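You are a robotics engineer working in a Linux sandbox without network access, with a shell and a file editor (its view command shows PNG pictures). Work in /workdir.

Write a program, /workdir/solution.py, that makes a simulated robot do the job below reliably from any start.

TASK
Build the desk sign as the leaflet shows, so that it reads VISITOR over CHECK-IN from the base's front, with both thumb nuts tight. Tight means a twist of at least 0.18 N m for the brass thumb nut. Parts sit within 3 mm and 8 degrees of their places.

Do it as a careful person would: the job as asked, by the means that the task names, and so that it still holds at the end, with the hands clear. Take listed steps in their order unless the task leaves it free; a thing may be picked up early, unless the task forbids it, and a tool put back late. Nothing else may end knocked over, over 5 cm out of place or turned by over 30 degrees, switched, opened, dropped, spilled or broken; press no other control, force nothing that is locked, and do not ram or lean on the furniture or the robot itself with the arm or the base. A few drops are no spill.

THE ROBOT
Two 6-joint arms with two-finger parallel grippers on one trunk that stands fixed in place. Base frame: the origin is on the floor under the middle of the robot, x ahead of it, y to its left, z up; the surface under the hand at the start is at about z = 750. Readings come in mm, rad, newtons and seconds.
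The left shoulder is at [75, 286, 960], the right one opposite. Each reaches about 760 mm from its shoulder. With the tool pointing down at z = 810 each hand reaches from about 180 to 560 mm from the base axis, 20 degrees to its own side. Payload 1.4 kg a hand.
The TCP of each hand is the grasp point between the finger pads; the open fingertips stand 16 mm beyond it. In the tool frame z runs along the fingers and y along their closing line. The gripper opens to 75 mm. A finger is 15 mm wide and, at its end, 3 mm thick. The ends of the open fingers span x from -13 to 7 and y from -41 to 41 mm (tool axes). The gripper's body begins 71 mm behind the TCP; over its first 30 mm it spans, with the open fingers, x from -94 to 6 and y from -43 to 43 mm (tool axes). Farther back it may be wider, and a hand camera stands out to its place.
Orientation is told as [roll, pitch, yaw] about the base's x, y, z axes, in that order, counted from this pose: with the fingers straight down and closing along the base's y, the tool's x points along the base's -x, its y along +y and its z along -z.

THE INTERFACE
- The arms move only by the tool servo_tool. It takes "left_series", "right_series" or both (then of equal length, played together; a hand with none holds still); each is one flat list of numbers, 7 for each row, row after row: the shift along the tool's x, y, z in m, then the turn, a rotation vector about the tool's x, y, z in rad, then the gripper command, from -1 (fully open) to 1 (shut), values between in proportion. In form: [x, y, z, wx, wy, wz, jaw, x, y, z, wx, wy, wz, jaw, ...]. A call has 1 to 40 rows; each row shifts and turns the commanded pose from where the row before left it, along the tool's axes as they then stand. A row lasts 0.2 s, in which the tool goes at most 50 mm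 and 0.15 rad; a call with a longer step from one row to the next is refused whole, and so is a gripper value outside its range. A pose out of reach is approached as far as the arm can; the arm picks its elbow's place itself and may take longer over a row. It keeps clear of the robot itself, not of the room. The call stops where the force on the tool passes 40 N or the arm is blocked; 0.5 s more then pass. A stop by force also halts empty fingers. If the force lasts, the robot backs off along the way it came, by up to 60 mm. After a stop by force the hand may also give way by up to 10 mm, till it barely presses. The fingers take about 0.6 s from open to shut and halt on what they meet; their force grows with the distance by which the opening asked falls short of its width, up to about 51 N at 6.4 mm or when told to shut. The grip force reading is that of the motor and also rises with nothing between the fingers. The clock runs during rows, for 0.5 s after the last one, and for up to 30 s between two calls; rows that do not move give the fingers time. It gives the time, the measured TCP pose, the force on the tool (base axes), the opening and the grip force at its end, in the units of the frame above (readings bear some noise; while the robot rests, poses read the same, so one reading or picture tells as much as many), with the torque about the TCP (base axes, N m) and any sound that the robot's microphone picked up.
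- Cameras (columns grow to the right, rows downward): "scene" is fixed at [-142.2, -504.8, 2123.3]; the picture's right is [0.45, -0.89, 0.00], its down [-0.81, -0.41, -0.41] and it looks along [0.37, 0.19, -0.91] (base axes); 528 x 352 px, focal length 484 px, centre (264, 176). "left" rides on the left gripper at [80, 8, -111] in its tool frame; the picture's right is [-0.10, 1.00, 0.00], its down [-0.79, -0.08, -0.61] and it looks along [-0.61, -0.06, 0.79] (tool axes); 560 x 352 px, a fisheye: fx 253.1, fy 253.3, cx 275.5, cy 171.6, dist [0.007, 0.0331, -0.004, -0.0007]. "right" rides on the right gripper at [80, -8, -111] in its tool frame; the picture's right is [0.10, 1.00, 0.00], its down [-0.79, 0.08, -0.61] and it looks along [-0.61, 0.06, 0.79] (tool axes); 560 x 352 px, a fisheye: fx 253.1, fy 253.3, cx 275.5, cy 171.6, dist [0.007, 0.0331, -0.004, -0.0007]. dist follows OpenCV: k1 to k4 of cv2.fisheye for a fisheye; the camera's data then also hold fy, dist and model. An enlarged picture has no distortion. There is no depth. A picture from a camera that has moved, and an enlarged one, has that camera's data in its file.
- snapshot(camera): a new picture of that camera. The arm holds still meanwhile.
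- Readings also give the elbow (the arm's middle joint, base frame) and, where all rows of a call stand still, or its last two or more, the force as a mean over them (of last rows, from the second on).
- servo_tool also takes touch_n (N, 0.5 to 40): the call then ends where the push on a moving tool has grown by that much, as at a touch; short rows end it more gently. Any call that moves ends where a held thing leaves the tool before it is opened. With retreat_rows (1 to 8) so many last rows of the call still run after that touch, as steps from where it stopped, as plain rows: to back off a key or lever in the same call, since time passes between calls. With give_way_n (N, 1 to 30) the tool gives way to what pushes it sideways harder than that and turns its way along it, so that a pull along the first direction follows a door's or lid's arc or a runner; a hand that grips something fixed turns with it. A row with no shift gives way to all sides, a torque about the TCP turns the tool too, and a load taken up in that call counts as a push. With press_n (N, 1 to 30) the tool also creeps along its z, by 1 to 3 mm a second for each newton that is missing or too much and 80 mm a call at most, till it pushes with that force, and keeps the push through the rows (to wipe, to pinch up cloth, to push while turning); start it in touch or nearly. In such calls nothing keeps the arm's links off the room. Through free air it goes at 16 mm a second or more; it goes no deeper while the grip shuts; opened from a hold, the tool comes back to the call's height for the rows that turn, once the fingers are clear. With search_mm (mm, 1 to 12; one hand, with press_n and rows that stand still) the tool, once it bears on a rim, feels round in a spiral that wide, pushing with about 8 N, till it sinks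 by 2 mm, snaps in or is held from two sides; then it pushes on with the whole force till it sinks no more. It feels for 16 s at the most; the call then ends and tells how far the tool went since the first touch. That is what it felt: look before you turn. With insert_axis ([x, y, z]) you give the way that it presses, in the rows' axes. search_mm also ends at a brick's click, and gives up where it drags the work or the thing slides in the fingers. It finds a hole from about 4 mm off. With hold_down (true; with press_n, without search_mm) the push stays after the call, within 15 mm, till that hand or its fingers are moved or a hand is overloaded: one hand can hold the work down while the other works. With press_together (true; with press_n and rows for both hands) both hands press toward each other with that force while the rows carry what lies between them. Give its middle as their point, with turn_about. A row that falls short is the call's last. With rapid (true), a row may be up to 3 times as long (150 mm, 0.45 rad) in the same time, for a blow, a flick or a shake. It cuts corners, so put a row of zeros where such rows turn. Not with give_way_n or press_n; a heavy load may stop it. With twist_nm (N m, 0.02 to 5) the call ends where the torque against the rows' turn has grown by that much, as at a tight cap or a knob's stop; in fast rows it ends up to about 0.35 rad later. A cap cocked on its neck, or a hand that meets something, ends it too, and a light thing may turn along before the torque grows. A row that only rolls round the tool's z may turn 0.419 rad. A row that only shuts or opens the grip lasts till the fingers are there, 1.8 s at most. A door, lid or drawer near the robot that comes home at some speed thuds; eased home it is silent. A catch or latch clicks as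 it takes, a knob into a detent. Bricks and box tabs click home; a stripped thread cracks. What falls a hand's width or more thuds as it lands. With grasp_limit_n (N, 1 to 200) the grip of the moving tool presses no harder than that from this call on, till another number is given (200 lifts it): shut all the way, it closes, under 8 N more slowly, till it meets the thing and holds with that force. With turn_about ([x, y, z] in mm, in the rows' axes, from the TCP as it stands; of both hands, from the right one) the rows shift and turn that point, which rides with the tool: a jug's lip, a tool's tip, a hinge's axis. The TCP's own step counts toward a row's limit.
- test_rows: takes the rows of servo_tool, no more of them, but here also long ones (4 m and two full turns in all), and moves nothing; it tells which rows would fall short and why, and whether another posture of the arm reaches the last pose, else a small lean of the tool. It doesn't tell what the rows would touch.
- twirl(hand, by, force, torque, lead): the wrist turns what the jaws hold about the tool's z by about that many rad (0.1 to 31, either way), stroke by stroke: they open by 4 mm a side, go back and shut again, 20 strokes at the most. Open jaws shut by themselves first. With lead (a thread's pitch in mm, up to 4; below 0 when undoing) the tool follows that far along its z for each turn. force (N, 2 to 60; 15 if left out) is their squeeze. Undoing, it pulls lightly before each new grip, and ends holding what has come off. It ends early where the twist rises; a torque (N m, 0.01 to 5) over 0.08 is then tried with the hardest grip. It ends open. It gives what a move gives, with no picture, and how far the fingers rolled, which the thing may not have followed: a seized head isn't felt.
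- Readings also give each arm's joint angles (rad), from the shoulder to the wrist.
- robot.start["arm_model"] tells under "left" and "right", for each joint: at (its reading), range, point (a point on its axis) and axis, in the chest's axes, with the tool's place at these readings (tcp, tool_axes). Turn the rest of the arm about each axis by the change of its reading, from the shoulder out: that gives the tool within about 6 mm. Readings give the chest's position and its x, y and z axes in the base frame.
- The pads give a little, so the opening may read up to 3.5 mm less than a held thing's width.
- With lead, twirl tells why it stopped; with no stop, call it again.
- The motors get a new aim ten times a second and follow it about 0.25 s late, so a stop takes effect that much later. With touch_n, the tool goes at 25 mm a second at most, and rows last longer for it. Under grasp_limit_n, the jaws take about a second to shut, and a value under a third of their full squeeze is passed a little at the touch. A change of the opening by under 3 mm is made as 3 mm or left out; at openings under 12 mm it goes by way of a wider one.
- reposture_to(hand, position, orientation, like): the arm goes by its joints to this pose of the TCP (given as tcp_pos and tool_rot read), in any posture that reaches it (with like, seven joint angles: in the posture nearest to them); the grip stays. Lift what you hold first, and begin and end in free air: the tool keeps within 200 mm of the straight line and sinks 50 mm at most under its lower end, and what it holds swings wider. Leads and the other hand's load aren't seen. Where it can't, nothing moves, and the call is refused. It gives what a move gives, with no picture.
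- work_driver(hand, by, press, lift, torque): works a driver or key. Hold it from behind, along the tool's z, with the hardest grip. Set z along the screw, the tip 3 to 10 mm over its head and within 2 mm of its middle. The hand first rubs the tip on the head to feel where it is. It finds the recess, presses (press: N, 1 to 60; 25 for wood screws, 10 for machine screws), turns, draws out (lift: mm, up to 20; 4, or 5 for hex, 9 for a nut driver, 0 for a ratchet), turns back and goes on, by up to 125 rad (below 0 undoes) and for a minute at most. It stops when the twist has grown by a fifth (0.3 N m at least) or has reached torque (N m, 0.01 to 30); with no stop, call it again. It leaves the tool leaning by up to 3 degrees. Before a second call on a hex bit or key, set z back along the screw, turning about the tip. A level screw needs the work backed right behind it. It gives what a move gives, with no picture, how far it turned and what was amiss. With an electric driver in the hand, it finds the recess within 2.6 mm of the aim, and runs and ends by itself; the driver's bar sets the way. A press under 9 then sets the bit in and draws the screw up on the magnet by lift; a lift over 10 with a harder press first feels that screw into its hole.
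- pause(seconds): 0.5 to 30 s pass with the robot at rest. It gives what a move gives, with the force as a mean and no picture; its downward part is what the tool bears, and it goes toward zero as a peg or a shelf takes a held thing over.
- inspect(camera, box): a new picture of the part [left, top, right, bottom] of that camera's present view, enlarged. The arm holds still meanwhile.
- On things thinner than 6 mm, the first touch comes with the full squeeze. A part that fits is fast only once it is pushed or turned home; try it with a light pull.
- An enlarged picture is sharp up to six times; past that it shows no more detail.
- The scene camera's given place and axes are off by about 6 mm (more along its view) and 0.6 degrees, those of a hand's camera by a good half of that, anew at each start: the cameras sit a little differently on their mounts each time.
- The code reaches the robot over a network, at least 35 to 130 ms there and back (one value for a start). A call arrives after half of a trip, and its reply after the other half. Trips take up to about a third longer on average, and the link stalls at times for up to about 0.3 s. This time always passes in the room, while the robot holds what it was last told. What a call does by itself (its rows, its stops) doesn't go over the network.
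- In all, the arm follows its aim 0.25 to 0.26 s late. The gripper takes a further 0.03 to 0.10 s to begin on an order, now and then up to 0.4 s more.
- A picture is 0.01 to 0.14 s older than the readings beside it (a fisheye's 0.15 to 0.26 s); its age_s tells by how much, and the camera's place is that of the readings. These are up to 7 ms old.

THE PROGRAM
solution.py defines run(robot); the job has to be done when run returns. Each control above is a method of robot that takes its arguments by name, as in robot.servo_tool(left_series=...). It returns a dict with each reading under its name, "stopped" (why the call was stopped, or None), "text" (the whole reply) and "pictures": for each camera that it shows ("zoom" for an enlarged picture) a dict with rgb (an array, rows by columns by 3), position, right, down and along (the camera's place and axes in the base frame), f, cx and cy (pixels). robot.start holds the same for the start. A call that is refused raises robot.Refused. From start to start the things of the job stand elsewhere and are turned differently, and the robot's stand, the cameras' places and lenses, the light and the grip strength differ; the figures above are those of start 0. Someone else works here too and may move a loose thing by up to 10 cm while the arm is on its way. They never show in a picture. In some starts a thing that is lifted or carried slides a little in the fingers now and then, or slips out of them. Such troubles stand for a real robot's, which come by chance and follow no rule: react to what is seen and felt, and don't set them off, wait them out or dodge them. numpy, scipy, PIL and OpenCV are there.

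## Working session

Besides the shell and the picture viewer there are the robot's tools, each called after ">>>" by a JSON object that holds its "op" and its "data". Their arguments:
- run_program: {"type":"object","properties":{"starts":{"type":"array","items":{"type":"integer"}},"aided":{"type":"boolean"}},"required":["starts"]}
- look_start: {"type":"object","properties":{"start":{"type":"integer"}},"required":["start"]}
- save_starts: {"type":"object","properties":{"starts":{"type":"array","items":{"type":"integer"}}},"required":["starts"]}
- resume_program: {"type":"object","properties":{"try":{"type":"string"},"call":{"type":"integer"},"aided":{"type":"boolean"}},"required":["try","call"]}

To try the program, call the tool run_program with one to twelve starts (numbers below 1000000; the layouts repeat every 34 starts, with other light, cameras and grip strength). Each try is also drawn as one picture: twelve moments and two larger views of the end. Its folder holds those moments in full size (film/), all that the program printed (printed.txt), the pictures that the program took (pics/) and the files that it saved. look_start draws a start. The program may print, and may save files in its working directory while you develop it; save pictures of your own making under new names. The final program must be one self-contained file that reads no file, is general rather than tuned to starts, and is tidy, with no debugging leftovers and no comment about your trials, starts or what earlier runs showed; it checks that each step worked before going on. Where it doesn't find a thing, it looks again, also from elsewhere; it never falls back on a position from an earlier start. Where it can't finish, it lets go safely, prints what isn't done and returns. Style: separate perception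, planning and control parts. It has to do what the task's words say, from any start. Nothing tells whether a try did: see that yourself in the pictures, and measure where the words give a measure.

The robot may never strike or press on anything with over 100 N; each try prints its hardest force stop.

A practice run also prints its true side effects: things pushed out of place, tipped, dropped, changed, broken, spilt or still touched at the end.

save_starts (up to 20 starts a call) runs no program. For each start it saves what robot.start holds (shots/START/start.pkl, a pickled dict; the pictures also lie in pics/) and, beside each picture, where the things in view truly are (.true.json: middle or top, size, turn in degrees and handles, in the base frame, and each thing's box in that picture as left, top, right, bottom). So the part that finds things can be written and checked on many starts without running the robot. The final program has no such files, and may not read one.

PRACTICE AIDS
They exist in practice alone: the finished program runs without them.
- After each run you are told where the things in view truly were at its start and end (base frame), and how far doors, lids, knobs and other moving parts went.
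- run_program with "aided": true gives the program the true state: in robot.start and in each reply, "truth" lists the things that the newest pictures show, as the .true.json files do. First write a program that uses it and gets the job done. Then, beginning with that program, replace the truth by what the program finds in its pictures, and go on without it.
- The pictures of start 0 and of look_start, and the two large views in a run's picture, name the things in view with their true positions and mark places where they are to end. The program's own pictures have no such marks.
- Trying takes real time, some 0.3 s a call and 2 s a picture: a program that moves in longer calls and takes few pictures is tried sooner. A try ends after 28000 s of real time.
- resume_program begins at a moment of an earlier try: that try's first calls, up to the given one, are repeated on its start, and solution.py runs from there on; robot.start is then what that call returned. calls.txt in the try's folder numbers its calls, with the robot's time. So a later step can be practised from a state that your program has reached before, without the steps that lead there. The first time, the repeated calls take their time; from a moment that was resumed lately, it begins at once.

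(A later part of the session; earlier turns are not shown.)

```bash
cd /workdir; cat src/50_find.py src/60_scene.py
```

```text
# ======================================================================================
# Perception: finding the things
# ======================================================================================

WORK_LOW, WORK_HIGH = np.array([100.0, -860.0]), np.array([800.0, 600.0])


def level_grid(height, step, low=WORK_LOW, high=WORK_HIGH):
    x, y = np.meshgrid(np.arange(low[0], high[0], step), np.arange(low[1], high[1], step),
                       indexing="ij")
    return np.stack([x, y, np.full_like(x, height)], -1)


def poll(pictures, name, points, far=480.0, things=()):
    """In how many pictures each point is seen, and in what share of them it has that colour."""
    views, hits = np.zeros(points.shape[:-1]), np.zeros(points.shape[:-1])
    for picture in pictures:
        near = ((points - picture.eye)**2).sum(-1) < far**2
        if near.any():
            seen, hit = picture.shows(name, points[near])
            clear = ~picture.hidden(points[near], things)
            views[near] += seen & clear
            hits[near] += hit & clear
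    return views, hits / np.maximum(views, 1)


def shades(pictures, points, far):
    """The log brightness of the points in each picture, masked where they aren't seen."""
    layers = []
    for picture in pictures:
        seen = picture.shows("open", points)[0] & (((points - picture.eye)**2).sum(-1) < far**2)
        grey = np.log(sample(picture.rgb.mean(2), picture.project(points)) + 6)
        layers.append(np.ma.array(grey, mask=~seen))
    return np.ma.stack(layers)


def match_pattern(evidence, grid, pattern, yaws, apart, count):
    """The best poses on the desk of a pattern in a map, with their scores."""
    step = grid[1, 0, 0] - grid[0, 0, 0]
    offsets = level_grid(0, step, (-190, -190), (190.5, 190.5))
    best, turn = np.full(evidence.shape, -np.inf), np.zeros(evidence.shape)
    for yaw in yaws:
        kernel = sum(weight * region / region.sum() for weight, region
                     in pattern(*np.moveaxis(offsets @ rot_z(yaw), 2, 0)[:2]))
        score = cv2.filter2D(evidence.astype(np.float32), -1, kernel.astype(np.float32),
                             borderType=cv2.BORDER_CONSTANT)
        turn[score > best] = yaw
        best = np.maximum(best, score)
    matches = []
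    for _ in range(count):
        cell = np.unravel_index(best.argmax(), best.shape)
        pose = frame(rot_z(turn[cell]), (*grid[cell][:2], DESK))
        matches.append((best[cell], pose))
        best[np.all(np.abs(transform(inverse(pose), grid)[..., :2]) < apart, axis=-1)] = -np.inf
    return matches


def wood_strips(pictures, half_width, height, yaws):
    """Poses on the desk of the long wooden strips, the most distinct first."""
    def pattern(x, y):
        across, along = np.abs(x) - half_width, np.abs(y) - HALF_LENGTH
        return ((1.0, (across < 0) & (along < 0)), (-0.8, (np.abs(across - 11) < 9) & (along < 0)),
                (-0.2, (across < 0) & (np.abs(along - 11) < 9)))

    grid = level_grid(DESK + height, 2.0)
    near_views, near_share = poll(pictures, "wood", grid)
    views, share = poll(pictures, "wood", grid, 750.0)
    evidence = (2 * np.where(near_views > 0, near_share, share) - 1) * (views > 0)
    return [pose for score, pose in match_pattern(evidence, grid, pattern, yaws, (24, 300), 6)
            if score > 0.6]


def find_base(pictures):
    """The strip that bears the posts."""
    def post_score(pose):
        scores = []
        for post in Base.posts:
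            around = level_grid(0, 3.0, (-9, -9), (10, 10)) + (*post, 0)
            points = transform(pose, around[:, :, None] + np.arange(30, 110, 10)[:, None] * UP)
            scores.append(poll(pictures, "brass", points)[1].mean(-1).max())
        return max(scores) + min(scores)

    strips = wood_strips(pictures, 20, BASE_TOP - 6, np.arange(-45, 46, 1.5) * DEG)
    scores = [post_score(pose) for pose in strips]
    return Base(strips[np.argmax(scores)]) if scores and max(scores) > 0.5 else None


def find_rails(pictures, base):
    """The rails that lie about: for each kind the one that fits best."""
    found = {}
    for pose in wood_strips(pictures, 14, 20, np.arange(-90, 90, 1.5) * DEG):
        if np.abs(transform(inverse(base.pose), pose[:3, 3])[0]) < 25:
            continue
        rails = [Rail(raised(pose, 14), slotted) for slotted in (False, True)]
        fits = [refine(rail, pictures, [base], (8, 5, 3, 2), LEVEL, 650) for rail in rails]
        slotted = int(fits[1] > 0.6 and fits[1] > fits[0] - 0.15)
        if fits[slotted] > max(0.5, found.get(slotted, (0,))[0]):
            found[slotted] = fits[slotted], rails[slotted]
    return [rail for _, rail in found.values()]


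def find_trays(pictures):
    def pattern(x, y):
        inside = np.maximum(np.abs(x) - 100, np.abs(y) - 85)
        slot = np.min([np.maximum(np.abs(x - a) - 6.5, np.abs(y - b) - 15.5) for a, b in Tray.slots], 0)
        return ((-1.0, slot < 0), (1.0, (slot > 1) & (slot < 8)),
                (1.0, np.abs(inside + 4) < 3), (-1.0, np.abs(inside - 4) < 3))

    grid = level_grid(DESK + TRAY_TOP, 2.0)
    layers = shades(pictures, grid, 430.0)
    detail = np.ma.stack([layer - cv2.blur(layer.data, (15, 15)) for layer in layers])
    evidence = np.clip(detail.mean(0).filled(0), -0.12, 0.12)
    matches = match_pattern(evidence, grid, pattern, np.arange(-30, 31, 1.5) * DEG, (170, 150), 2)
    return [Tray(pose) for score, pose in matches if score > 0.1]


def find_leaflet(pictures, base):
    """The leaning plane behind the base that shows the leaflet's dark plan of the sign."""
    def board(x, y, yaw):
        return base.pose @ frame(rot_z(yaw), (x, y, 0))

    step, low = 4.0, np.array([130.0, -330.0, 0.0])
    volume = np.stack([level_grid(z, step, low[:2], (450, 260)) for z in np.arange(0, 84, step)], 2)
    layers = shades(pictures, transform(base.pose, volume), 620.0)
    shade = (layers - np.ma.median(layers.reshape(len(layers), -1), axis=1)[:, None, None, None])
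    shade = shade.mean(0).filled(0)
    y, z = (a.ravel() for a in np.meshgrid(np.arange(-215, -4, 5.0), np.arange(18, 90, 3.0)))
    border = (np.abs(np.c_[y, z] - Leaflet.plan_middle[1:]) - Leaflet.plan_half[1:]).max(1)
    dark, light = np.abs(border + 4) < 3, np.abs(border - 5) < 4
    probes = transform(Leaflet.face, np.c_[0 * y, y, z][dark | light])
    weights = (light / light.sum() - dark / dark.sum())[dark | light]
    places = level_grid(0, 3.0, (150, -90), (350, 110)).reshape(-1, 3)
    results = []
    for yaw in np.arange(-20, 21, 2) * DEG:
        cells = (places[:, None] + probes @ rot_z(yaw).T - low) / step
        scores = ndimage.map_coordinates(shade, np.moveaxis(cells, 2, 0), order=1) @ weights
        results.append((scores.max(), *places[scores.argmax(), :2], yaw))
    score, *where = max(results)
    if score < 0.25:
        return None
    leaflet = Leaflet(board(*where))
    refine(leaflet, pictures, [base], (8, 5, 3, 2), ON_LEVEL, 650)
    return leaflet


def settled(pose, within=5 * DEG):
    """The pose set level if it is nearly so, and whether it was."""
    axis = np.abs(pose[2, :3]).argmax()
    upright = pose[:3, axis] * np.sign(pose[2, axis])
    if upright[2] < np.cos(within):
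        return pose, False
    turn = unit(np.cross(upright, UP)) * np.arccos(min(upright[2], 1))
    return nudged(pose, np.r_[turn, 0, 0, 0]), True


def coloured_spots(pictures, colour, known, heights):
    """Spots that have the colour in nearly all the pictures that show them."""
    spots = []
    for height in heights:
        grid = level_grid(DESK + height, 3.0)
        views, share = poll(pictures, colour, grid, 520.0)
        marked = (views >= 2) & (share > 0.65)
        for thing in known:
            marked[marked] = thing.distance(grid[marked]) > 5
        labels = ndimage.label(marked)[0]
        weight = ndimage.uniform_filter(marked * 1.0, 5) * marked
        while weight.max() > 0.35:
            cell = np.unravel_index(weight.argmax(), weight.shape)
            around = (np.linalg.norm(grid - grid[cell], axis=-1) < 30) & (labels == labels[cell])
            spot = grid[around].mean(0)
            weight[around] = 0
            if all(np.linalg.norm((spot - other)[:2]) > 22 for other in spots):
                spots.append(spot)
    return spots


class Hull:
    """The volume around a spot that has a colour in all pictures."""

    STEP = 2.5

    def __init__(self, pictures, colour, spot):
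        self.low = np.r_[spot[:2] - 50, DESK - 10]
        heights = np.arange(self.low[2], spot[2] + 55, self.STEP)
        volume = np.stack([level_grid(z, self.STEP, self.low, self.low + 101) for z in heights], 2)
        self.share = np.clip((poll(pictures, colour, volume, 520.0)[1] - 0.4) / 0.5, 0, 1)

    def fill(self, inside, shell, axes, origins):
        """For many poses, how well a shape's inner points are in and its outer points are out."""
        points = np.einsum("nij,pj->inp", axes, np.r_[inside, shell]) + origins.T[:, :, None]
        values = ndimage.map_coordinates(self.share, (points - self.low[:, None, None]) / self.STEP,
                                         order=1)
        sunk = np.maximum(DESK + 1 - points[2, :, :len(inside)].min(1), 0)
        return values[:, :len(inside)].mean(1) - 0.7 * values[:, len(inside):].mean(1) - 0.05 * sunk

    def best_pose(self, inside, shell, axes, origins, spread):
        """Improve the best of these poses by random steps; gives its score and the pose."""
        random = np.random.default_rng(0)
        for scale in (1, 0.8, 0.6, 0.4, 0.25):
            parents = np.repeat(np.argsort(-self.fill(inside, shell, axes, origins))[:5], 30)
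            steps = random.normal(0, scale, (len(parents), 6)) * spread
            steps[::30] = 0
            axes = Rotation.from_rotvec(steps[:, :3]).as_matrix() @ axes[parents]
            origins = origins[parents] + steps[:, 3:]
        scores = self.fill(inside, shell, axes, origins)
        return scores.max(), frame(axes[scores.argmax()], origins[scores.argmax()])


def tile_guesses(hull, spot, plain):
    """Likely poses of a tile: standing, on its side, flat, and leaning."""
    lattice = np.array(list(itertools.product((-1, 0, 1), (-1, -0.4, 0.4, 1), (-1, -0.5, 0, 0.5, 1))))
    inside = lattice * (TILE / 2 - 2)
    shell = np.concatenate([np.where(np.arange(3) == k, lattice * (TILE / 2 + 3.5), inside)[
        np.abs(lattice[:, k]) == 1] for k in range(3)])
    random, count, level, leaning = np.random.default_rng(0), 700, [], []
    for rest, size in zip((np.eye(3), rot_x(np.pi / 2), rot_y(np.pi / 2)), TILE[::-1]):
        axes = Rotation.from_euler("z", random.uniform(0, np.pi, count)).as_matrix() @ rest
        floors = random.choice([0, 0, TRAY_FLOOR, TRAY_TOP, BASE_TOP], count)
        origins = np.c_[spot[:2] + random.uniform(-13, 13, (count, 2)), DESK + floors + size / 2]
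        level.append((*hull.best_pose(inside, shell, axes, origins, np.r_[0, 0, 0.15, 2.5, 2.5, 0]), LEVEL))
        if plain:
            break
        leaning.append((*hull.best_pose(inside, shell, axes, origins, np.r_[[0.2] * 3, [3.0] * 3]), FREE))
    return level[:1] + sorted(level[1:], key=lambda g: -g[0]) + sorted(leaning, key=lambda g: -g[0])


def nut_guesses(hull, spot, plain):
    """Likely poses of a nut: upright, and with its axis in other directions."""
    inside = np.r_[circle(10.5, 6, 10), circle(10.5, -1, 10), circle(5, 3, 5), circle(7, -6, 8)]
    shell = np.r_[circle(16, 6, 12), circle(16, -1, 12), circle(7, 11, 6), circle(13, -7, 8),
                  circle(6, -11, 5)]
    random, count, guesses = np.random.default_rng(0), 200, []
    turns = [rot_z(yaw * DEG) @ rot_y(tilt * DEG)
             for tilt in (45, 90, 135) for yaw in range(0, 360, 45)] + [rot_y(np.pi)]
    for turn in [np.eye(3), *turns * (not plain)]:
        origins = np.c_[spot[:2] + random.uniform(-9, 9, (count, 2)), DESK + random.uniform(8, 32, count)]
        pose = hull.best_pose(inside, shell, np.tile(turn, (count, 1, 1)), origins, np.r_[0, 0, 0, 2, 2, 2])
        guesses.append((*pose, FREE if guesses else LEVEL))
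    return guesses[:1] + sorted(guesses[1:], key=lambda g: -g[0])[:12]


def fit_at(kind, pictures, spot, others, plain=False):
    """The tile or nut at a spot, with how well it agrees; the plainest pose that fits wins."""
    guess = tile_guesses if kind is Tile else nut_guesses
    guesses = guess(Hull(pictures, kind.colour, spot), spot, plain)
    top, best = max(guess[0] for guess in guesses), (0.0, None)
    for score, pose, spread in guesses:
        if score < max(0.25, top - 0.25):
            continue
        thing = kind(pose)
        fit = refine(thing, pictures, others, (4, 2.5, 2), spread, 520.0)
        if fit > best[0] + (0.06 if spread is FREE and best[1] and settled(best[1].pose)[1] else 0):
            best = fit, thing
        if best[0] > 0.78:
            break
    return best


def find_loose(kind, pictures, others, plain=False, least=0.3):
    """The tiles, or the nuts, that the pictures show besides those among the other things."""
    found = []
    known = [t for t in others if isinstance(t, (kind, Leaflet)) or (kind is Nut and isinstance(t, Base))]
    for spot in coloured_spots(pictures, kind.colour, known, (19, 8, 32)):
        if any(thing.distance(spot) < 3 for thing in found):
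            continue
        fit, thing = fit_at(kind, pictures, spot, [*others, *found], plain)
        if fit > least and all(t.distance(thing.place) > 3 for t in [*found, *known]):
            found.append(thing)
    return found


def resting(thing):
    """What is expected of a thing's pose: level if it nearly is so, on the desk if near it."""
    pose, level = settled(thing.pose, 4 * DEG)
    if not level:
        return thing.pose, FREE
    lift = pose[2, 3] - DESK - (np.abs(pose[2, :3]) @ TILE / 2 if isinstance(thing, Tile) else 0)
    if isinstance(thing, Base) or (isinstance(thing, Tile) and abs(lift) < 2):
        return raised(pose, -lift), ON_LEVEL
    return pose, LEVEL


def sight_all(pictures, things, reach, others=()):
    return [p.sight(thing, reach, [*things, *others]) for p in pictures for thing in things
            if np.linalg.norm(p.eye - thing.place) < 480 + min(thing.radius, 170)]


def calibrate_arm(arm, pictures):
    """Fit one arm's errors to its own pictures; gives its fingers' sighting and its base."""
    def standing(tile):
        return raised(settled(tile.pose)[0], SPOT_HEIGHT - 2 - tile.place[2]), UPRIGHT

    fingers = sight_fingers(arm, pictures)
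    align_roughly(arm, pictures)
    tiles = find_loose(Tile, pictures, [], plain=True, least=0.4)
    for reach in (5, 4, 3):
        sightings = sight_all(pictures, tiles, reach)
        adjust([fingers, *sightings], {t: standing(t) for t in tiles}, [arm], tolerance=reach)
        tiles = [t for t in tiles if agreement([s for s in sightings if s.thing is t]) > 0.4]
    base = find_base(pictures)
    if base is not None:
        refine(base, pictures, tiles, (10, 6, 4), np.r_[[2 * DEG] * 3, [10.0] * 3], 700)
        level = frame(rot_z(heading(base.pose[:3, 0])), (*base.place[:2], DESK))
        for reach in (4, 3):
            loose = {base: (level, ON_LEVEL), **{t: standing(t) for t in tiles}}
            sightings = sight_all(pictures, [base, *tiles], reach)
            adjust([fingers, *sightings], loose, [arm], tolerance=reach)
        if agreement([s for s in sightings if s.thing is base]) < 0.3:
            base = None
    return fingers, base


def move_arm(arm, pictures, motion):
    """Carry an arm's model, with its pictures, by a rigid motion of the room."""
    foot = shift(*arm.foot)
    moved = inverse(foot) @ motion @ foot @ twist_frame(arm.errors[Arm.FOOT])
    arm.errors[Arm.FOOT] = np.r_[rotation_vector(moved), moved[:3, 3]]
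    for picture in pictures:
        picture.update()



# ======================================================================================
# Perception: the scene
# ======================================================================================

PART_COUNTS = {Tile: len(LOWER_ROW + UPPER_ROW), Nut: 2, Rail: 2}
ON_SPOT = np.r_[1e-5, 1e-5, 1 * DEG, 3.0, 3.0, 1.0]


class Scene:
    """What is on the desk: the base, other things that stay, loose parts and built-in parts."""

    def __init__(self, surveys):
        """Fit the arms and all things to the pictures of both arms, the leading arm's first."""
        fingers, bases = zip(*(calibrate_arm(arm, pictures) for arm, pictures in surveys.items()))
        if None in bases:
            raise Trouble("the base is not seen")
        self.base, self.loose, self.built = bases[0], [], []
        for (arm, pictures), base in zip(surveys.items(), bases):
            move_arm(arm, pictures, self.base.pose @ inverse(base.pose))
        pictures = sum(surveys.values(), [])
        self.trays = find_trays(pictures)
        self.fixtures = [*self.trays, *filter(None, [find_leaflet(pictures, self.base)])]
        self.loose += find_rails(pictures, self.base)
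        self.loose += find_loose(Tile, pictures, self.things())
        fitted = [self.base, *self.loose]
        for reach in (3, 2):
            sightings = sight_all(pictures, fitted, reach, self.fixtures)
            adjust([*fingers, *sightings], {thing: resting(thing) for thing in fitted}, list(surveys))
        self.loose += find_loose(Nut, pictures, self.things())
        for tile in self.all_loose(Tile):
            guess_face(tile, pictures, self.things(tile))
        stand = Stand(np.eye(4))
        refine(stand, pictures, [], (20, 10, 5, 3), ON_LEVEL, 1500)
        self.extent = ConvexHull(np.concatenate(
            [thing.corners for thing in [self.base, *self.trays, *self.loose]])[:, :2]).equations
        self.fixtures += [stand, *map(self._cradle_under, self.all_loose(Rail))]

    def _cradle_under(self, rail):
        yaw = np.arctan(np.tan(heading(rail.pose[:3, 0])))
        return Cradle(frame(rot_z(yaw), (*rail.place[:2], DESK)) @ shift(-31 if rail.slotted else 31, 0, 0))

    def things(self, *without):
        return [t for t in [self.base, *self.fixtures, *self.loose, *self.built] if t not in without]

    def all_loose(self, kind):
        return [thing for thing in self.loose if isinstance(thing, kind)]

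    def lacks(self, kind):
        return sum(isinstance(thing, kind) for thing in self.things()) < PART_COUNTS[kind]

    def in_the_way(self):
        """The loose things that lie where the sign is being built."""
        room = Solid.box((-36, -HALF_LENGTH - 2, BASE_TOP - 2), (36, HALF_LENGTH + 2, POST_TIP))
        return [t for t in self.loose if room.distance(transform(inverse(self.base.pose), t.corners)).min() < 0]

    def neighbours(self, thing):
        """The loose tiles and nuts near a thing, the nearest first."""
        near = [t for t in self.loose if t is not thing and not isinstance(t, Rail) and thing.distance(t.place) < 110]
        return sorted(near, key=lambda other: thing.distance(other.place))

    def forget(self, thing):
        self.loose = [t for t in self.loose if t is not thing]
        self.built = [t for t in self.built if t is not thing]

    def build_in(self, thing, pose):
        self.forget(thing)
        self.built.append(thing)
        thing.pose = pose

    def gone(self, pictures, views):
        """The loose things whose colour is missing where they should be."""
        def is_gone(thing):
            core = transform(thing.pose, thing.core)
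            count, share = poll(pictures, thing.colour, core, 400.0, self.things(thing))
            return count.mean() >= 0.8 * views and share[count > 0].mean() < 0.55

        return [thing for thing in self.loose if is_gone(thing)]

    def update(self, pictures):
        """Forget what is gone, and find what is lacking."""
        for thing in self.gone(pictures, 2):
            self.forget(thing)
        if self.lacks(Rail):
            known = [thing.slotted for thing in self.things() if isinstance(thing, Rail)]
            self.loose += [rail for rail in find_rails(pictures, self.base) if rail.slotted not in known]
        for tile in find_loose(Tile, pictures, self.things()):
            guess_face(tile, pictures, self.things())
            self.loose.append(tile)
        if self.lacks(Nut):
            self.loose += find_loose(Nut, pictures, self.things())

    def confirm(self, thing, picture):
        """Correct a loose thing's place by a close picture; it must be about where it was."""
        before = thing.pose
        spread = np.r_[LEVEL[:5], 0.5] * (1, 1, 0.2, 0.3, 0.3, 1)
        fit = refine(thing, [picture], self.things(), (7, 4, 2), spread)
        turn, move = np.linalg.norm(difference(before, thing.pose).reshape(2, 3), axis=1)
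        if fit < 0.5 or turn > 12 * DEG or move > 10:
            raise Trouble(f"{thing.name} is not where it was", thing)

    def as_seen(self, thing, picture, *without):
        """A copy of a fixed thing, placed as it lies for the camera that took this picture."""
        seen = copy.copy(thing)
        if refine(seen, [picture], self.things(thing, *without), (4, 2, 1), ON_SPOT) < 0.3:
            raise Trouble("the sign is not seen where it should be")
        return seen

    def rise(self, thing, point, host, picture):
        """How far a point of a built-in part is seen over its place; inf if the part isn't there."""
        seen = copy.copy(thing)
        seen.pose = expected = self.as_seen(host, picture).pose @ inverse(host.pose) @ thing.pose
        lever = max(np.linalg.norm(point), 60.0)
        spread = np.r_[2.0 / lever, 1 * DEG, 0.5 / lever, 0.5, 0.5, 3.0]
        fit = refine(seen, [picture], self.things(thing), (6, 3, 1.5), spread)
        return (transform(seen.pose, point) - transform(expected, point))[2] if fit > 0.4 else np.inf


def find_in_hand(thing, grip, picture):
    """Where a held thing is in the tool's frame; it may have slid along the pads."""
    def fit_from(slide, reaches, scale):
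        thing.pose = picture.tool @ twist_frame(slide) @ grip
        spread = np.r_[0.5 * DEG, scale * DEG, 0.5 * DEG, scale, 0.5, scale]
        fit = refine(thing, [picture], [], reaches, spread_along(picture.tool, spread))
        return fit, thing.pose

    best = fit_from(np.zeros(6), (3, 2, 1), 1.0)
    if best[0] < 0.7:
        slides = [np.array([0, turn * DEG, 0, x, 0, z])
                  for turn in (0, -15, 15) for x, z in ((0, 0), (-6, 0), (6, 0), (0, -6), (0, 6), (0, 12))]
        other = max((fit_from(slide, (6, 3, 2, 1), 3.0) for slide in slides), key=lambda found: found[0])
        best = other if other[0] > best[0] + 0.1 else best
    fit, thing.pose = best
    if fit < 0.35:
        raise Trouble(f"{thing.name} is not seen in the hand")
    return inverse(picture.tool) @ thing.pose
```

```bash
cd /workdir; cat src/70_plan.py src/90_worker.py
```

```text
# ======================================================================================
# Planning: free space and routes
# ======================================================================================

APPROACHES, LIFTS = (70.0, 50.0, 35.0), (35.0, 20.0)
TIGHT, ROOMY = 2.0, 16.0
LEVERS = np.array([400.0, 400.0, 350.0, 240.0, 170.0, 60.0])
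CARRY_POSTURE = np.array([0.0, 0.1, 1.6, np.pi - 1.7, 0.0, 0.0])


def surface_points(solid, step):
    """Points on the faces of a solid that is a box, or two rectangles joined by planes."""
    corners = solid.corners.reshape(2, 2, 2, 3)
    shares = [np.linspace(0, 1, int(np.abs(np.diff(corners, axis=k)).max() / step) + 2) for k in range(3)]
    weights = [np.c_[1 - share, share] for share in shares]
    points = np.einsum("ia,jb,kc,abcx->ijkx", *weights, corners)
    outer = np.ones(points.shape[:3], bool)
    outer[1:-1, 1:-1, 1:-1] = False
    return points[outer]


@functools.lru_cache(maxsize=None)
def gripper_points(gap):
    """Points on the fingers, the body, the wrist and the camera, in the tool's frame."""
    *fingers, body, wrist = gripper_solids(gap)
    camera = [Solid.box((-12, -14, -130), (66, 14, -113)), Solid.box((64, -24, -141), (101, 24, -103))]
    rings = [circle(32, z, 12, (-44, 0)) for z in range(-200, -101, 25)]
    return np.concatenate([*(surface_points(finger, 7.0) for finger in fingers),
                           *(surface_points(piece, 9.0) for piece in [body, *camera]), *rings])


def load_points(thing, grip):
    """Points on a held thing, in the tool's frame."""
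    points = [s.corners if len(s.corners) > 8 else surface_points(s, 8.0) for s in thing.solids]
    return transform(grip, np.concatenate(points))


class Obstacles:
    """The desk and the convex pieces of some things, for quick questions of distance."""

    def __init__(self, things):
        pieces = [(thing.pose, solid) for thing in things for solid in thing.bulk]
        corners = [transform(pose, solid.corners) for pose, solid in pieces]
        self.low, self.high = np.array([(c.min(0), c.max(0)) for c in corners]).transpose(1, 0, 2)
        self.planes = [solid.planes @ inverse(pose) for pose, solid in pieces]

    def clearance(self, points, limit=40.0):
        """The least distance from the points to anything, up to a limit."""
        low, high = points.min(0), points.max(0)
        room = min(limit, low[2] - DESK)
        gaps = np.maximum(self.low - high, low - self.high).max(1)
        for k in np.flatnonzero(gaps < max(room, 0)):
            reach = max(room, 0)
            near = points[points[:, 2] < self.high[k, 2] + reach]
            near = near[np.all((near > self.low[k] - reach) & (near < self.high[k] + reach), 1)]
            if len(near):
                room = min(room, (near @ self.planes[k][:, :3].T + self.planes[k][:, 3]).max(1).min())
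        return room

    def allow_links(self, arm, joints):
        skeleton = arm.skeleton(joints)
        return self.clearance(np.r_[np.linspace(skeleton[1], skeleton[2], 6), skeleton[3:]], 51.0) > 50

    def allow(self, arm, joints, points, needed):
        """Whether a posture keeps the tool's points that far from all, and the links clear."""
        return (self.clearance(transform(arm.true_tool(joints), points), needed + 1) > needed
                and self.allow_links(arm, joints))

    def allow_leg(self, arm, start, end, points, needed):
        """The same for the straight way between two postures."""
        count = int(np.abs((end - start) * [500, 500, 450, 300, 250, 200]).max() / 12) + 2
        way = np.linspace(start, end, count)[np.argsort(np.arange(count) * 0.618 % 1)]
        return all(self.allow(arm, joints, points, needed) for joints in way)


def backed(tool, distance):
    return tool @ shift(0, 0, -distance)


def roomy_along(arm, joints, path, points, obstacles):
    """The postures of a path that are in roomy space, as far as it is no tighter than its start;
    each with its number."""
    needed = min(obstacles.clearance(transform(arm.true_tool(joints), points)) - 1.5, ROOMY)
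    for number, posture in enumerate(path):
        if posture is None or joint_room(posture) < 0.01 or not obstacles.allow_leg(
                arm, joints, posture, points, needed):
            return
        if obstacles.allow(arm, posture, points, ROOMY):
            yield number, posture
        joints = posture


def ways_up(arm, joints, points, obstacles):
    """Ways upward from a posture into roomy space, as (cost, postures)."""
    tool, heights = arm.true_tool(joints), (20, 45, 75, 110, 150, 190)
    inward = -unit(np.r_[(tool[:3, 3] - arm.foot)[:2], 0])
    ways = [(0.0, [joints])] if obstacles.allow(arm, joints, points, ROOMY) else []
    for lean in (0.0, 0.7, -0.4):
        path = (arm.joints_for(shift(*(height * (UP + lean * inward))) @ tool) for height in heights)
        ways += [(heights[k] * (1 + abs(lean)), [joints, posture])
                 for k, posture in roomy_along(arm, joints, path, points, obstacles)]
    for cost, way in list(ways):
        high = CARRY_POSTURE.copy()
        high[[0, 5]] = way[-1][[0, 5]]
        ways.append((cost + 400, [*way, high]))
    return ways


def ways_out(arm, joints, points, obstacles):
    """Ways that first leave a posture in any direction and then go upward."""
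    ways = ways_up(arm, joints, points, obstacles)
    directions = unit(np.random.default_rng(0).normal((0, -0.7, 0, 0, 0, 0), 1, (150, 6))) / LEVERS
    paths = (joints + np.outer((15, 35, 60, 90), direction) for direction in directions)
    exits = (found[-1][1] for found in (list(roomy_along(arm, joints, path, points, obstacles))
                                        for path in paths) if found)
    for posture in itertools.islice(exits, 4):
        ways += [(cost + 100, [joints, *way]) for cost, way in ways_up(arm, posture, points, obstacles)]
    return ways


def plan_route(arm, start, goal, points, obstacles):
    """The lowest clear route between two postures, as a list of postures; None if none."""
    @functools.lru_cache(maxsize=None)
    def clear(first, second):
        return obstacles.allow_leg(arm, np.array(first), np.array(second), points, ROOMY)

    for escapes in (ways_up, ways_out):
        pairs = itertools.product(*(escapes(arm, end, points, obstacles) for end in (start, goal)))
        for (_, up), (_, down) in sorted(pairs, key=lambda pair: pair[0][0] + pair[1][0]):
            legs = [*(way[-2:] for way in (up, down) if way[-1][1] == CARRY_POSTURE[1]), (up[-1], down[-1])]
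            if all(clear(*map(tuple, leg)) for leg in legs):
                return [*up[1:], *down[::-1]]
    return None


# ======================================================================================
# Planning: where to look from
# ======================================================================================

SURVEY = {
    "left": [(440, 220, 975, 95, 0, -10), (270, 160, 985, 75, 0, 0), (380, 40, 975, 40, 0, -12),
             (290, 30, 985, -15, 0, -10), (260, 130, 960, -80, 0, 0), (450, 130, 960, -90, -15, 10),
             (460, 330, 975, -95, 10, 0), (260, 400, 975, -85, 0, 0), (240, 330, 985, -20, 0, 0)],
    "right": [(290, -230, 985, 0, 0, 0), (250, -60, 975, 30, -8, 0), (400, -120, 975, -60, 0, 15),
              (430, -330, 965, -105, 0, 0), (260, -380, 985, -100, 10, 0), (400, -500, 965, -115, 0, 10),
              (220, -560, 975, -50, -5, 0), (260, -660, 975, 35, 0, 0), (470, -540, 975, 65, 5, -12),
              (250, -440, 960, 75, -10, 0), (430, -300, 950, 95, 0, 0), (330, -140, 945, 100, -20, 0),
              (250, -230, 985, 115, 10, -15)]}
PARKED = {"left": (200, 520, 985, 55), "right": (200, -520, 985, -55)}

Target = namedtuple("Target", "thing points normal facing used apart")


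def read_posture(arm, place):
    """The joints for a place given as x, y, z and yaw, pitch, roll in degrees."""
    return arm.backward(tool_down(place[:3], *np.array(place[3:]) * DEG))


def survey_postures(arm, attempt):
    """High postures from which one arm sees its half of the desk; others at each attempt."""
    change = np.array([0.1 * np.sin(2.2 * attempt), 0, 0.03 * (attempt % 3), 0, 0, 0])
    postures = [read_posture(arm, place) + change for place in SURVEY[arm.side]]
    return [joints * [1, 1, 1, 1, 1, 1 - 0.25 * (attempt % 2)] for joints in postures]


def face_target(tile, used):
    """A tile's letter face, to be seen from ahead, and not again from the places used."""
    return Target(tile, transform(tile.pose, face_points(GLYPH_HALF)[::22, ::24].reshape(-1, 3)),
                  -tile.pose[:3, 0], (0.4, 1.0), used, 15 * DEG)


def spot_target(thing, place, size, used):
    """What is at a place, to be seen aslant from above, and from another side than before."""
    return Target(thing, place + np.r_[circle(size, 4, 4), [(0, 0, 4)]], UP, (0.55, 0.93), used, 40 * DEG)


class Lookouts:
    """Postures all over the desk from which one arm's camera can look."""

    def __init__(self, arm, lens, base):
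        self.arm, self.lens = arm, lens
        reaches = [arm.backward(tool_down((60 + out, arm.foot[1], height), 0, pitch * DEG))
                   for out in (170, 250, 330, 400, 460, 520) for height in (860, 940)
                   for pitch in (-25, 0, 20)]
        postures = np.array([joints + np.array([azimuth, 0, 0, 0, 0, spin]) * DEG for joints in reaches
                             for azimuth in range(-72, 73, 12) for spin in range(-108, 109, 36)])
        postures = postures[joint_room(postures) > 0.05]
        tools = np.array([arm.true_tool(joints) for joints in postures])
        x, y = tools[:, :2, 3].T
        keep = (x > 170) & (x < base.place[0] + 190) & (np.abs(y - base.place[1]) < 520)
        keep &= y * np.sign(arm.foot[1]) > -220
        self.postures, self.cameras = postures[keep], tools[keep] @ arm.true_mount()

    def worths(self, target):
        """How well each lookout shows a target, if nothing is in between."""
        eyes, middle = self.cameras[:, :3, 3], target.points.mean(0)
        local = np.einsum("npi,nij->npj", target.points - eyes[:, None], self.cameras[:, :3, :3])
        good = self.lens.shows_at("open", self.lens.pixels(local))[0].all(1)
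        good &= (unit(local)[..., 2] > 0.68).all(1)
        ways, distance = unit(eyes - middle), np.linalg.norm(eyes - middle, axis=1)
        facing = ways @ target.normal
        good &= (facing > target.facing[0]) & (facing < target.facing[1]) & (distance < 520)
        for eye in target.used:
            good &= ways @ unit(eye - middle) < np.cos(target.apart)
        return good * (1 + np.minimum(facing, 0.7) * 250 / np.maximum(distance, 200))

    def choose(self, targets, scene, joints):
        """The best lookout for these targets: its score, its posture and the targets it shows."""
        worths = np.array([self.worths(target) for target in targets]).T
        effort = (np.abs(self.postures - joints) * [0.4, 0.3, 0.3, 0.2, 0.2, 0.15]).max(1)
        hopes = np.where(worths.any(1), worths.sum(1) - effort, -np.inf)
        obstacles, best = Obstacles(scene.things()), (-np.inf, None, [])
        for k in np.argsort(-hopes)[:300]:
            if hopes[k] <= best[0]:
                break
            if obstacles.allow(self.arm, self.postures[k], gripper_points(MAX_GAP), 30.0):
                view = self.lens.seen_from(self.postures[k])
                shown = [i for i in np.flatnonzero(worths[k])
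                         if not view.hidden(targets[i].points, scene.things(targets[i].thing), 1.5).any()]
                score = worths[k, shown].sum() - effort[k]
                if shown and score > best[0]:
                    best = score, self.postures[k], [targets[i] for i in shown]
        return best


# ======================================================================================
# Control: both hands at the desk
# ======================================================================================

class Worker:
    """Looks around and moves things. One hand works at a time; the other is parked."""

    def __init__(self, robot):
        self.hands = {side: Hand(robot, side) for side in ("right", "left")}
        self.arms = [hand.arm for hand in self.hands.values()]
        self.active, self.scene, self.lookouts = self.hands["right"], None, {}
        self.doubtful, self.surveys = [], 0

    def park(self, hand):
        self._go(hand, read_posture(hand.arm, PARKED[hand.side]))

    def _go(self, hand, posture):
        points, route = gripper_points(round(max(hand.gap, (1 - hand.jaw) / 2 * MAX_GAP))), [posture]
        if hand.held is not None:
            points = np.r_[points, load_points(hand.held, hand.grip)]
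        if self.scene is not None:
            route = plan_route(hand.arm, hand.joints, posture, points, Obstacles(self.scene.things(hand.held)))
        if route is None:
            raise Trouble(f"the {hand.side} arm finds no way")
        hand.follow(route, 0.6 * FAST if isinstance(hand.held, Rail) else FAST)

    def travel(self, hand, posture):
        if hand is not self.active:
            self.park(self.active)
            self.active = hand
        self._go(hand, posture)

    def reach(self, hand, tool):
        self.travel(hand, hand.posture_for(tool))

    def survey(self):
        """Pictures of the whole desk, by arm."""
        pictures = {hand.arm: [] for hand in self.hands.values()}
        for hand in (self.hands["left"], self.hands["right"]):
            hand.aim_gap(MAX_GAP)
            for posture in survey_postures(hand.arm, self.surveys):
                self.travel(hand, posture)
                pictures[hand.arm].append(hand.look())
        self.surveys += 1
        return pictures

    def get_bearings(self):
        """Find all things, and with their help the arms' errors."""
        surveys = self.survey()
        for hand in self.hands.values():
            hand.arm.errors = Arm.TYPICAL.copy()
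            hand.white = balance_white(surveys[hand.arm])
            for picture in surveys[hand.arm]:
                picture.white = hand.white
                picture.update()
        self.scene = Scene(surveys)
        for hand in self.hands.values():
            hand.lens.update()
            self.lookouts[hand] = Lookouts(hand.arm, hand.lens, self.scene.base)

    def look_at(self, targets):
        """Go where most of the targets can be seen; gives the hand and the targets in view."""
        def choice(hand):
            score, posture, shown = self.lookouts[hand].choose(targets, self.scene, hand.joints)
            return score - 2 * (hand is not self.active), hand, posture, shown

        _, hand, posture, shown = max(map(choice, self.hands.values()), key=lambda found: found[0])
        if shown:
            hand.aim_gap(MAX_GAP)
            self.travel(hand, posture)
        return hand, shown

    def look_around(self, thing, place, count, size=None):
        """Pictures of a place from several sides; with a size, enlarged ones of that much."""
        pictures = []
        for _ in range(count):
            hand, shown = self.look_at([spot_target(thing, place, 6.0, [p.eye for p in pictures])])
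            if shown:
                pictures.append(hand.zoom(place + box_corners([-size] * 3, [size] * 3)) if size else hand.look())
        return pictures

    def search(self, kind, place=None):
        """Look for lacking things of a kind around a place, and then everywhere."""
        if place is not None and kind is not Rail:
            self.scene.update(self.look_around(None, np.r_[place[:2], DESK + 30], 5))
        if self.scene.lacks(kind):
            self.scene.update(sum(self.survey().values(), []))

    def study(self, thing):
        """Find out from close pictures how a tile or nut lies."""
        pictures = self.look_around(thing, thing.place, 3, thing.radius + 6)
        fit, found = fit_at(type(thing), pictures, thing.place, self.scene.things(thing))
        if fit < 0.5:
            raise Trouble(f"{thing.name} can't be made out", thing)
        thing.pose = found.pose_like(thing.pose)

    def read_letters(self, tiles):
        """Read the letters of these tiles, as far as their faces can be seen."""
        used = {tile: [] for tile in tiles}
        while True:
            targets = [face_target(t, used[t]) for t in tiles if t.letter is None and len(used[t]) < 4]
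            hand, shown = self.look_at(targets) if targets else (None, [])
            if not shown:
                return
            for tile, *_ in shown:
                picture = hand.zoom(tile.corners)
                used[tile].append(picture.eye)
                letter, upside_down = read_face(tile, picture, self.scene.things(tile))
                if letter == "" or (letter and upside_down):
                    tile.pose = tile.pose @ HALF_TURNS[letter == ""]
                tile.letter = letter or None

    def pick(self, hand, thing, grasp):
        tool = thing.pose @ grasp.entry
        hand.aim_gap(grasp.gap)
        self.reach(hand, backed(tool, leeway(hand.arm, tool, backed, APPROACHES)))
        self.doubtful.append(thing)
        self.scene.confirm(thing, hand.zoom(thing.corners, 90) if isinstance(thing, Nut) else hand.look())
        tool = thing.pose @ grasp.entry
        hand.line(backed(tool, 30), tool)
        hand.trim(tool, 1.2)
        hand.take(thing, grasp)
        hand.lift()

    def set_down(self, hand, plan, stage=None):
        """Leave the held thing on the desk."""
        thing = hand.held
        for _ in range(3):
            stage = stage or plan.stage_for(hand.arm, hand.grasp)
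            tool = stage.release @ hand.grasp.tool
            self.reach(hand, raised(tool, leeway(hand.arm, tool, raised, LIFTS) or LIFTS[0]))
            hand.measure()
            tool = stage.release @ hand.grasp.tool
            if np.isfinite(grasp_cost(hand.arm, tool, hand.grasp, plan.obstacles, 0.0)):
                break
            stage = None
        else:
            raise Trouble(f"{thing.name} can't be set down")
        hand.line(raised(tool, 4), pace=10)
        hand.trim(raised(tool, 4), 1.5, 1)
        hand.push([(raised(tool, -2), NO_FORCE)], hand.grip[:3, 3], 3)
        thing.pose = stage.rest
        hand.release()
        self.trust(thing)

    def trust(self, thing):
        """A thing that was handled is where it is thought to be."""
        self.doubtful = [other for other in self.doubtful if other is not thing]

    def handle(self, thing, goal=None, direct=True, shunned=()):
        """Take a thing up, and leave it at a stage unless the grasp suits the goal. Gives
        whether it could be taken at all."""
        if isinstance(thing, Nut) or not settled(thing.pose)[1]:
            self.study(thing)
        plan = Transfer(self.scene, thing, self.arms, goal, shunned)
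        found = plan.first_hold(direct)
        if found is None:
            return False
        arm, grasp, alias, stage = found
        hand, thing.pose = self.hands[arm.side], thing.pose @ alias
        self.pick(hand, thing, grasp)
        if stage is not None:
            self.set_down(hand, plan, stage)
        return True

    def advance(self, thing, goal=None, direct=True):
        """Handle a thing, or else a neighbour that hinders the hand."""
        if not (self.handle(thing, goal, direct)
                or any(self.handle(other, shunned=[thing]) for other in self.scene.neighbours(thing))):
            raise Trouble(f"there is no way to take {thing.name}", thing)

    def fetch(self, thing, goal):
        """Get a thing into a grasp that suits a goal; gives the hand that holds it."""
        for other in self.scene.in_the_way():
            if other is not thing:
                self.advance(other)
        for _ in range(6):
            self.advance(thing, goal)
            if self.active.held is thing:
                return self.active
        raise Trouble(f"{thing.name} doesn't get into a suitable grasp", thing)

    def free_hand(self):
        """After a trouble: put down what is still held, and get the hand clear."""
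        hand, thing = self.active, self.active.held
        if hand.holds:
            hand.relax()
            hand.lift()
            hand.anchor()
            self.set_down(hand, Transfer(self.scene, thing, []))
            return
        if thing is not None:
            thing.pose = hand.tool @ hand.grip
        hand.release()
        hand.anchor()

    def recover(self):
        """Get the hand clear and find again what may have moved."""
        self.free_hand()
        while self.doubtful:
            thing = self.doubtful[-1]
            self.scene.forget(thing)
            self.search(type(thing), thing.place)
            self.trust(thing)
```

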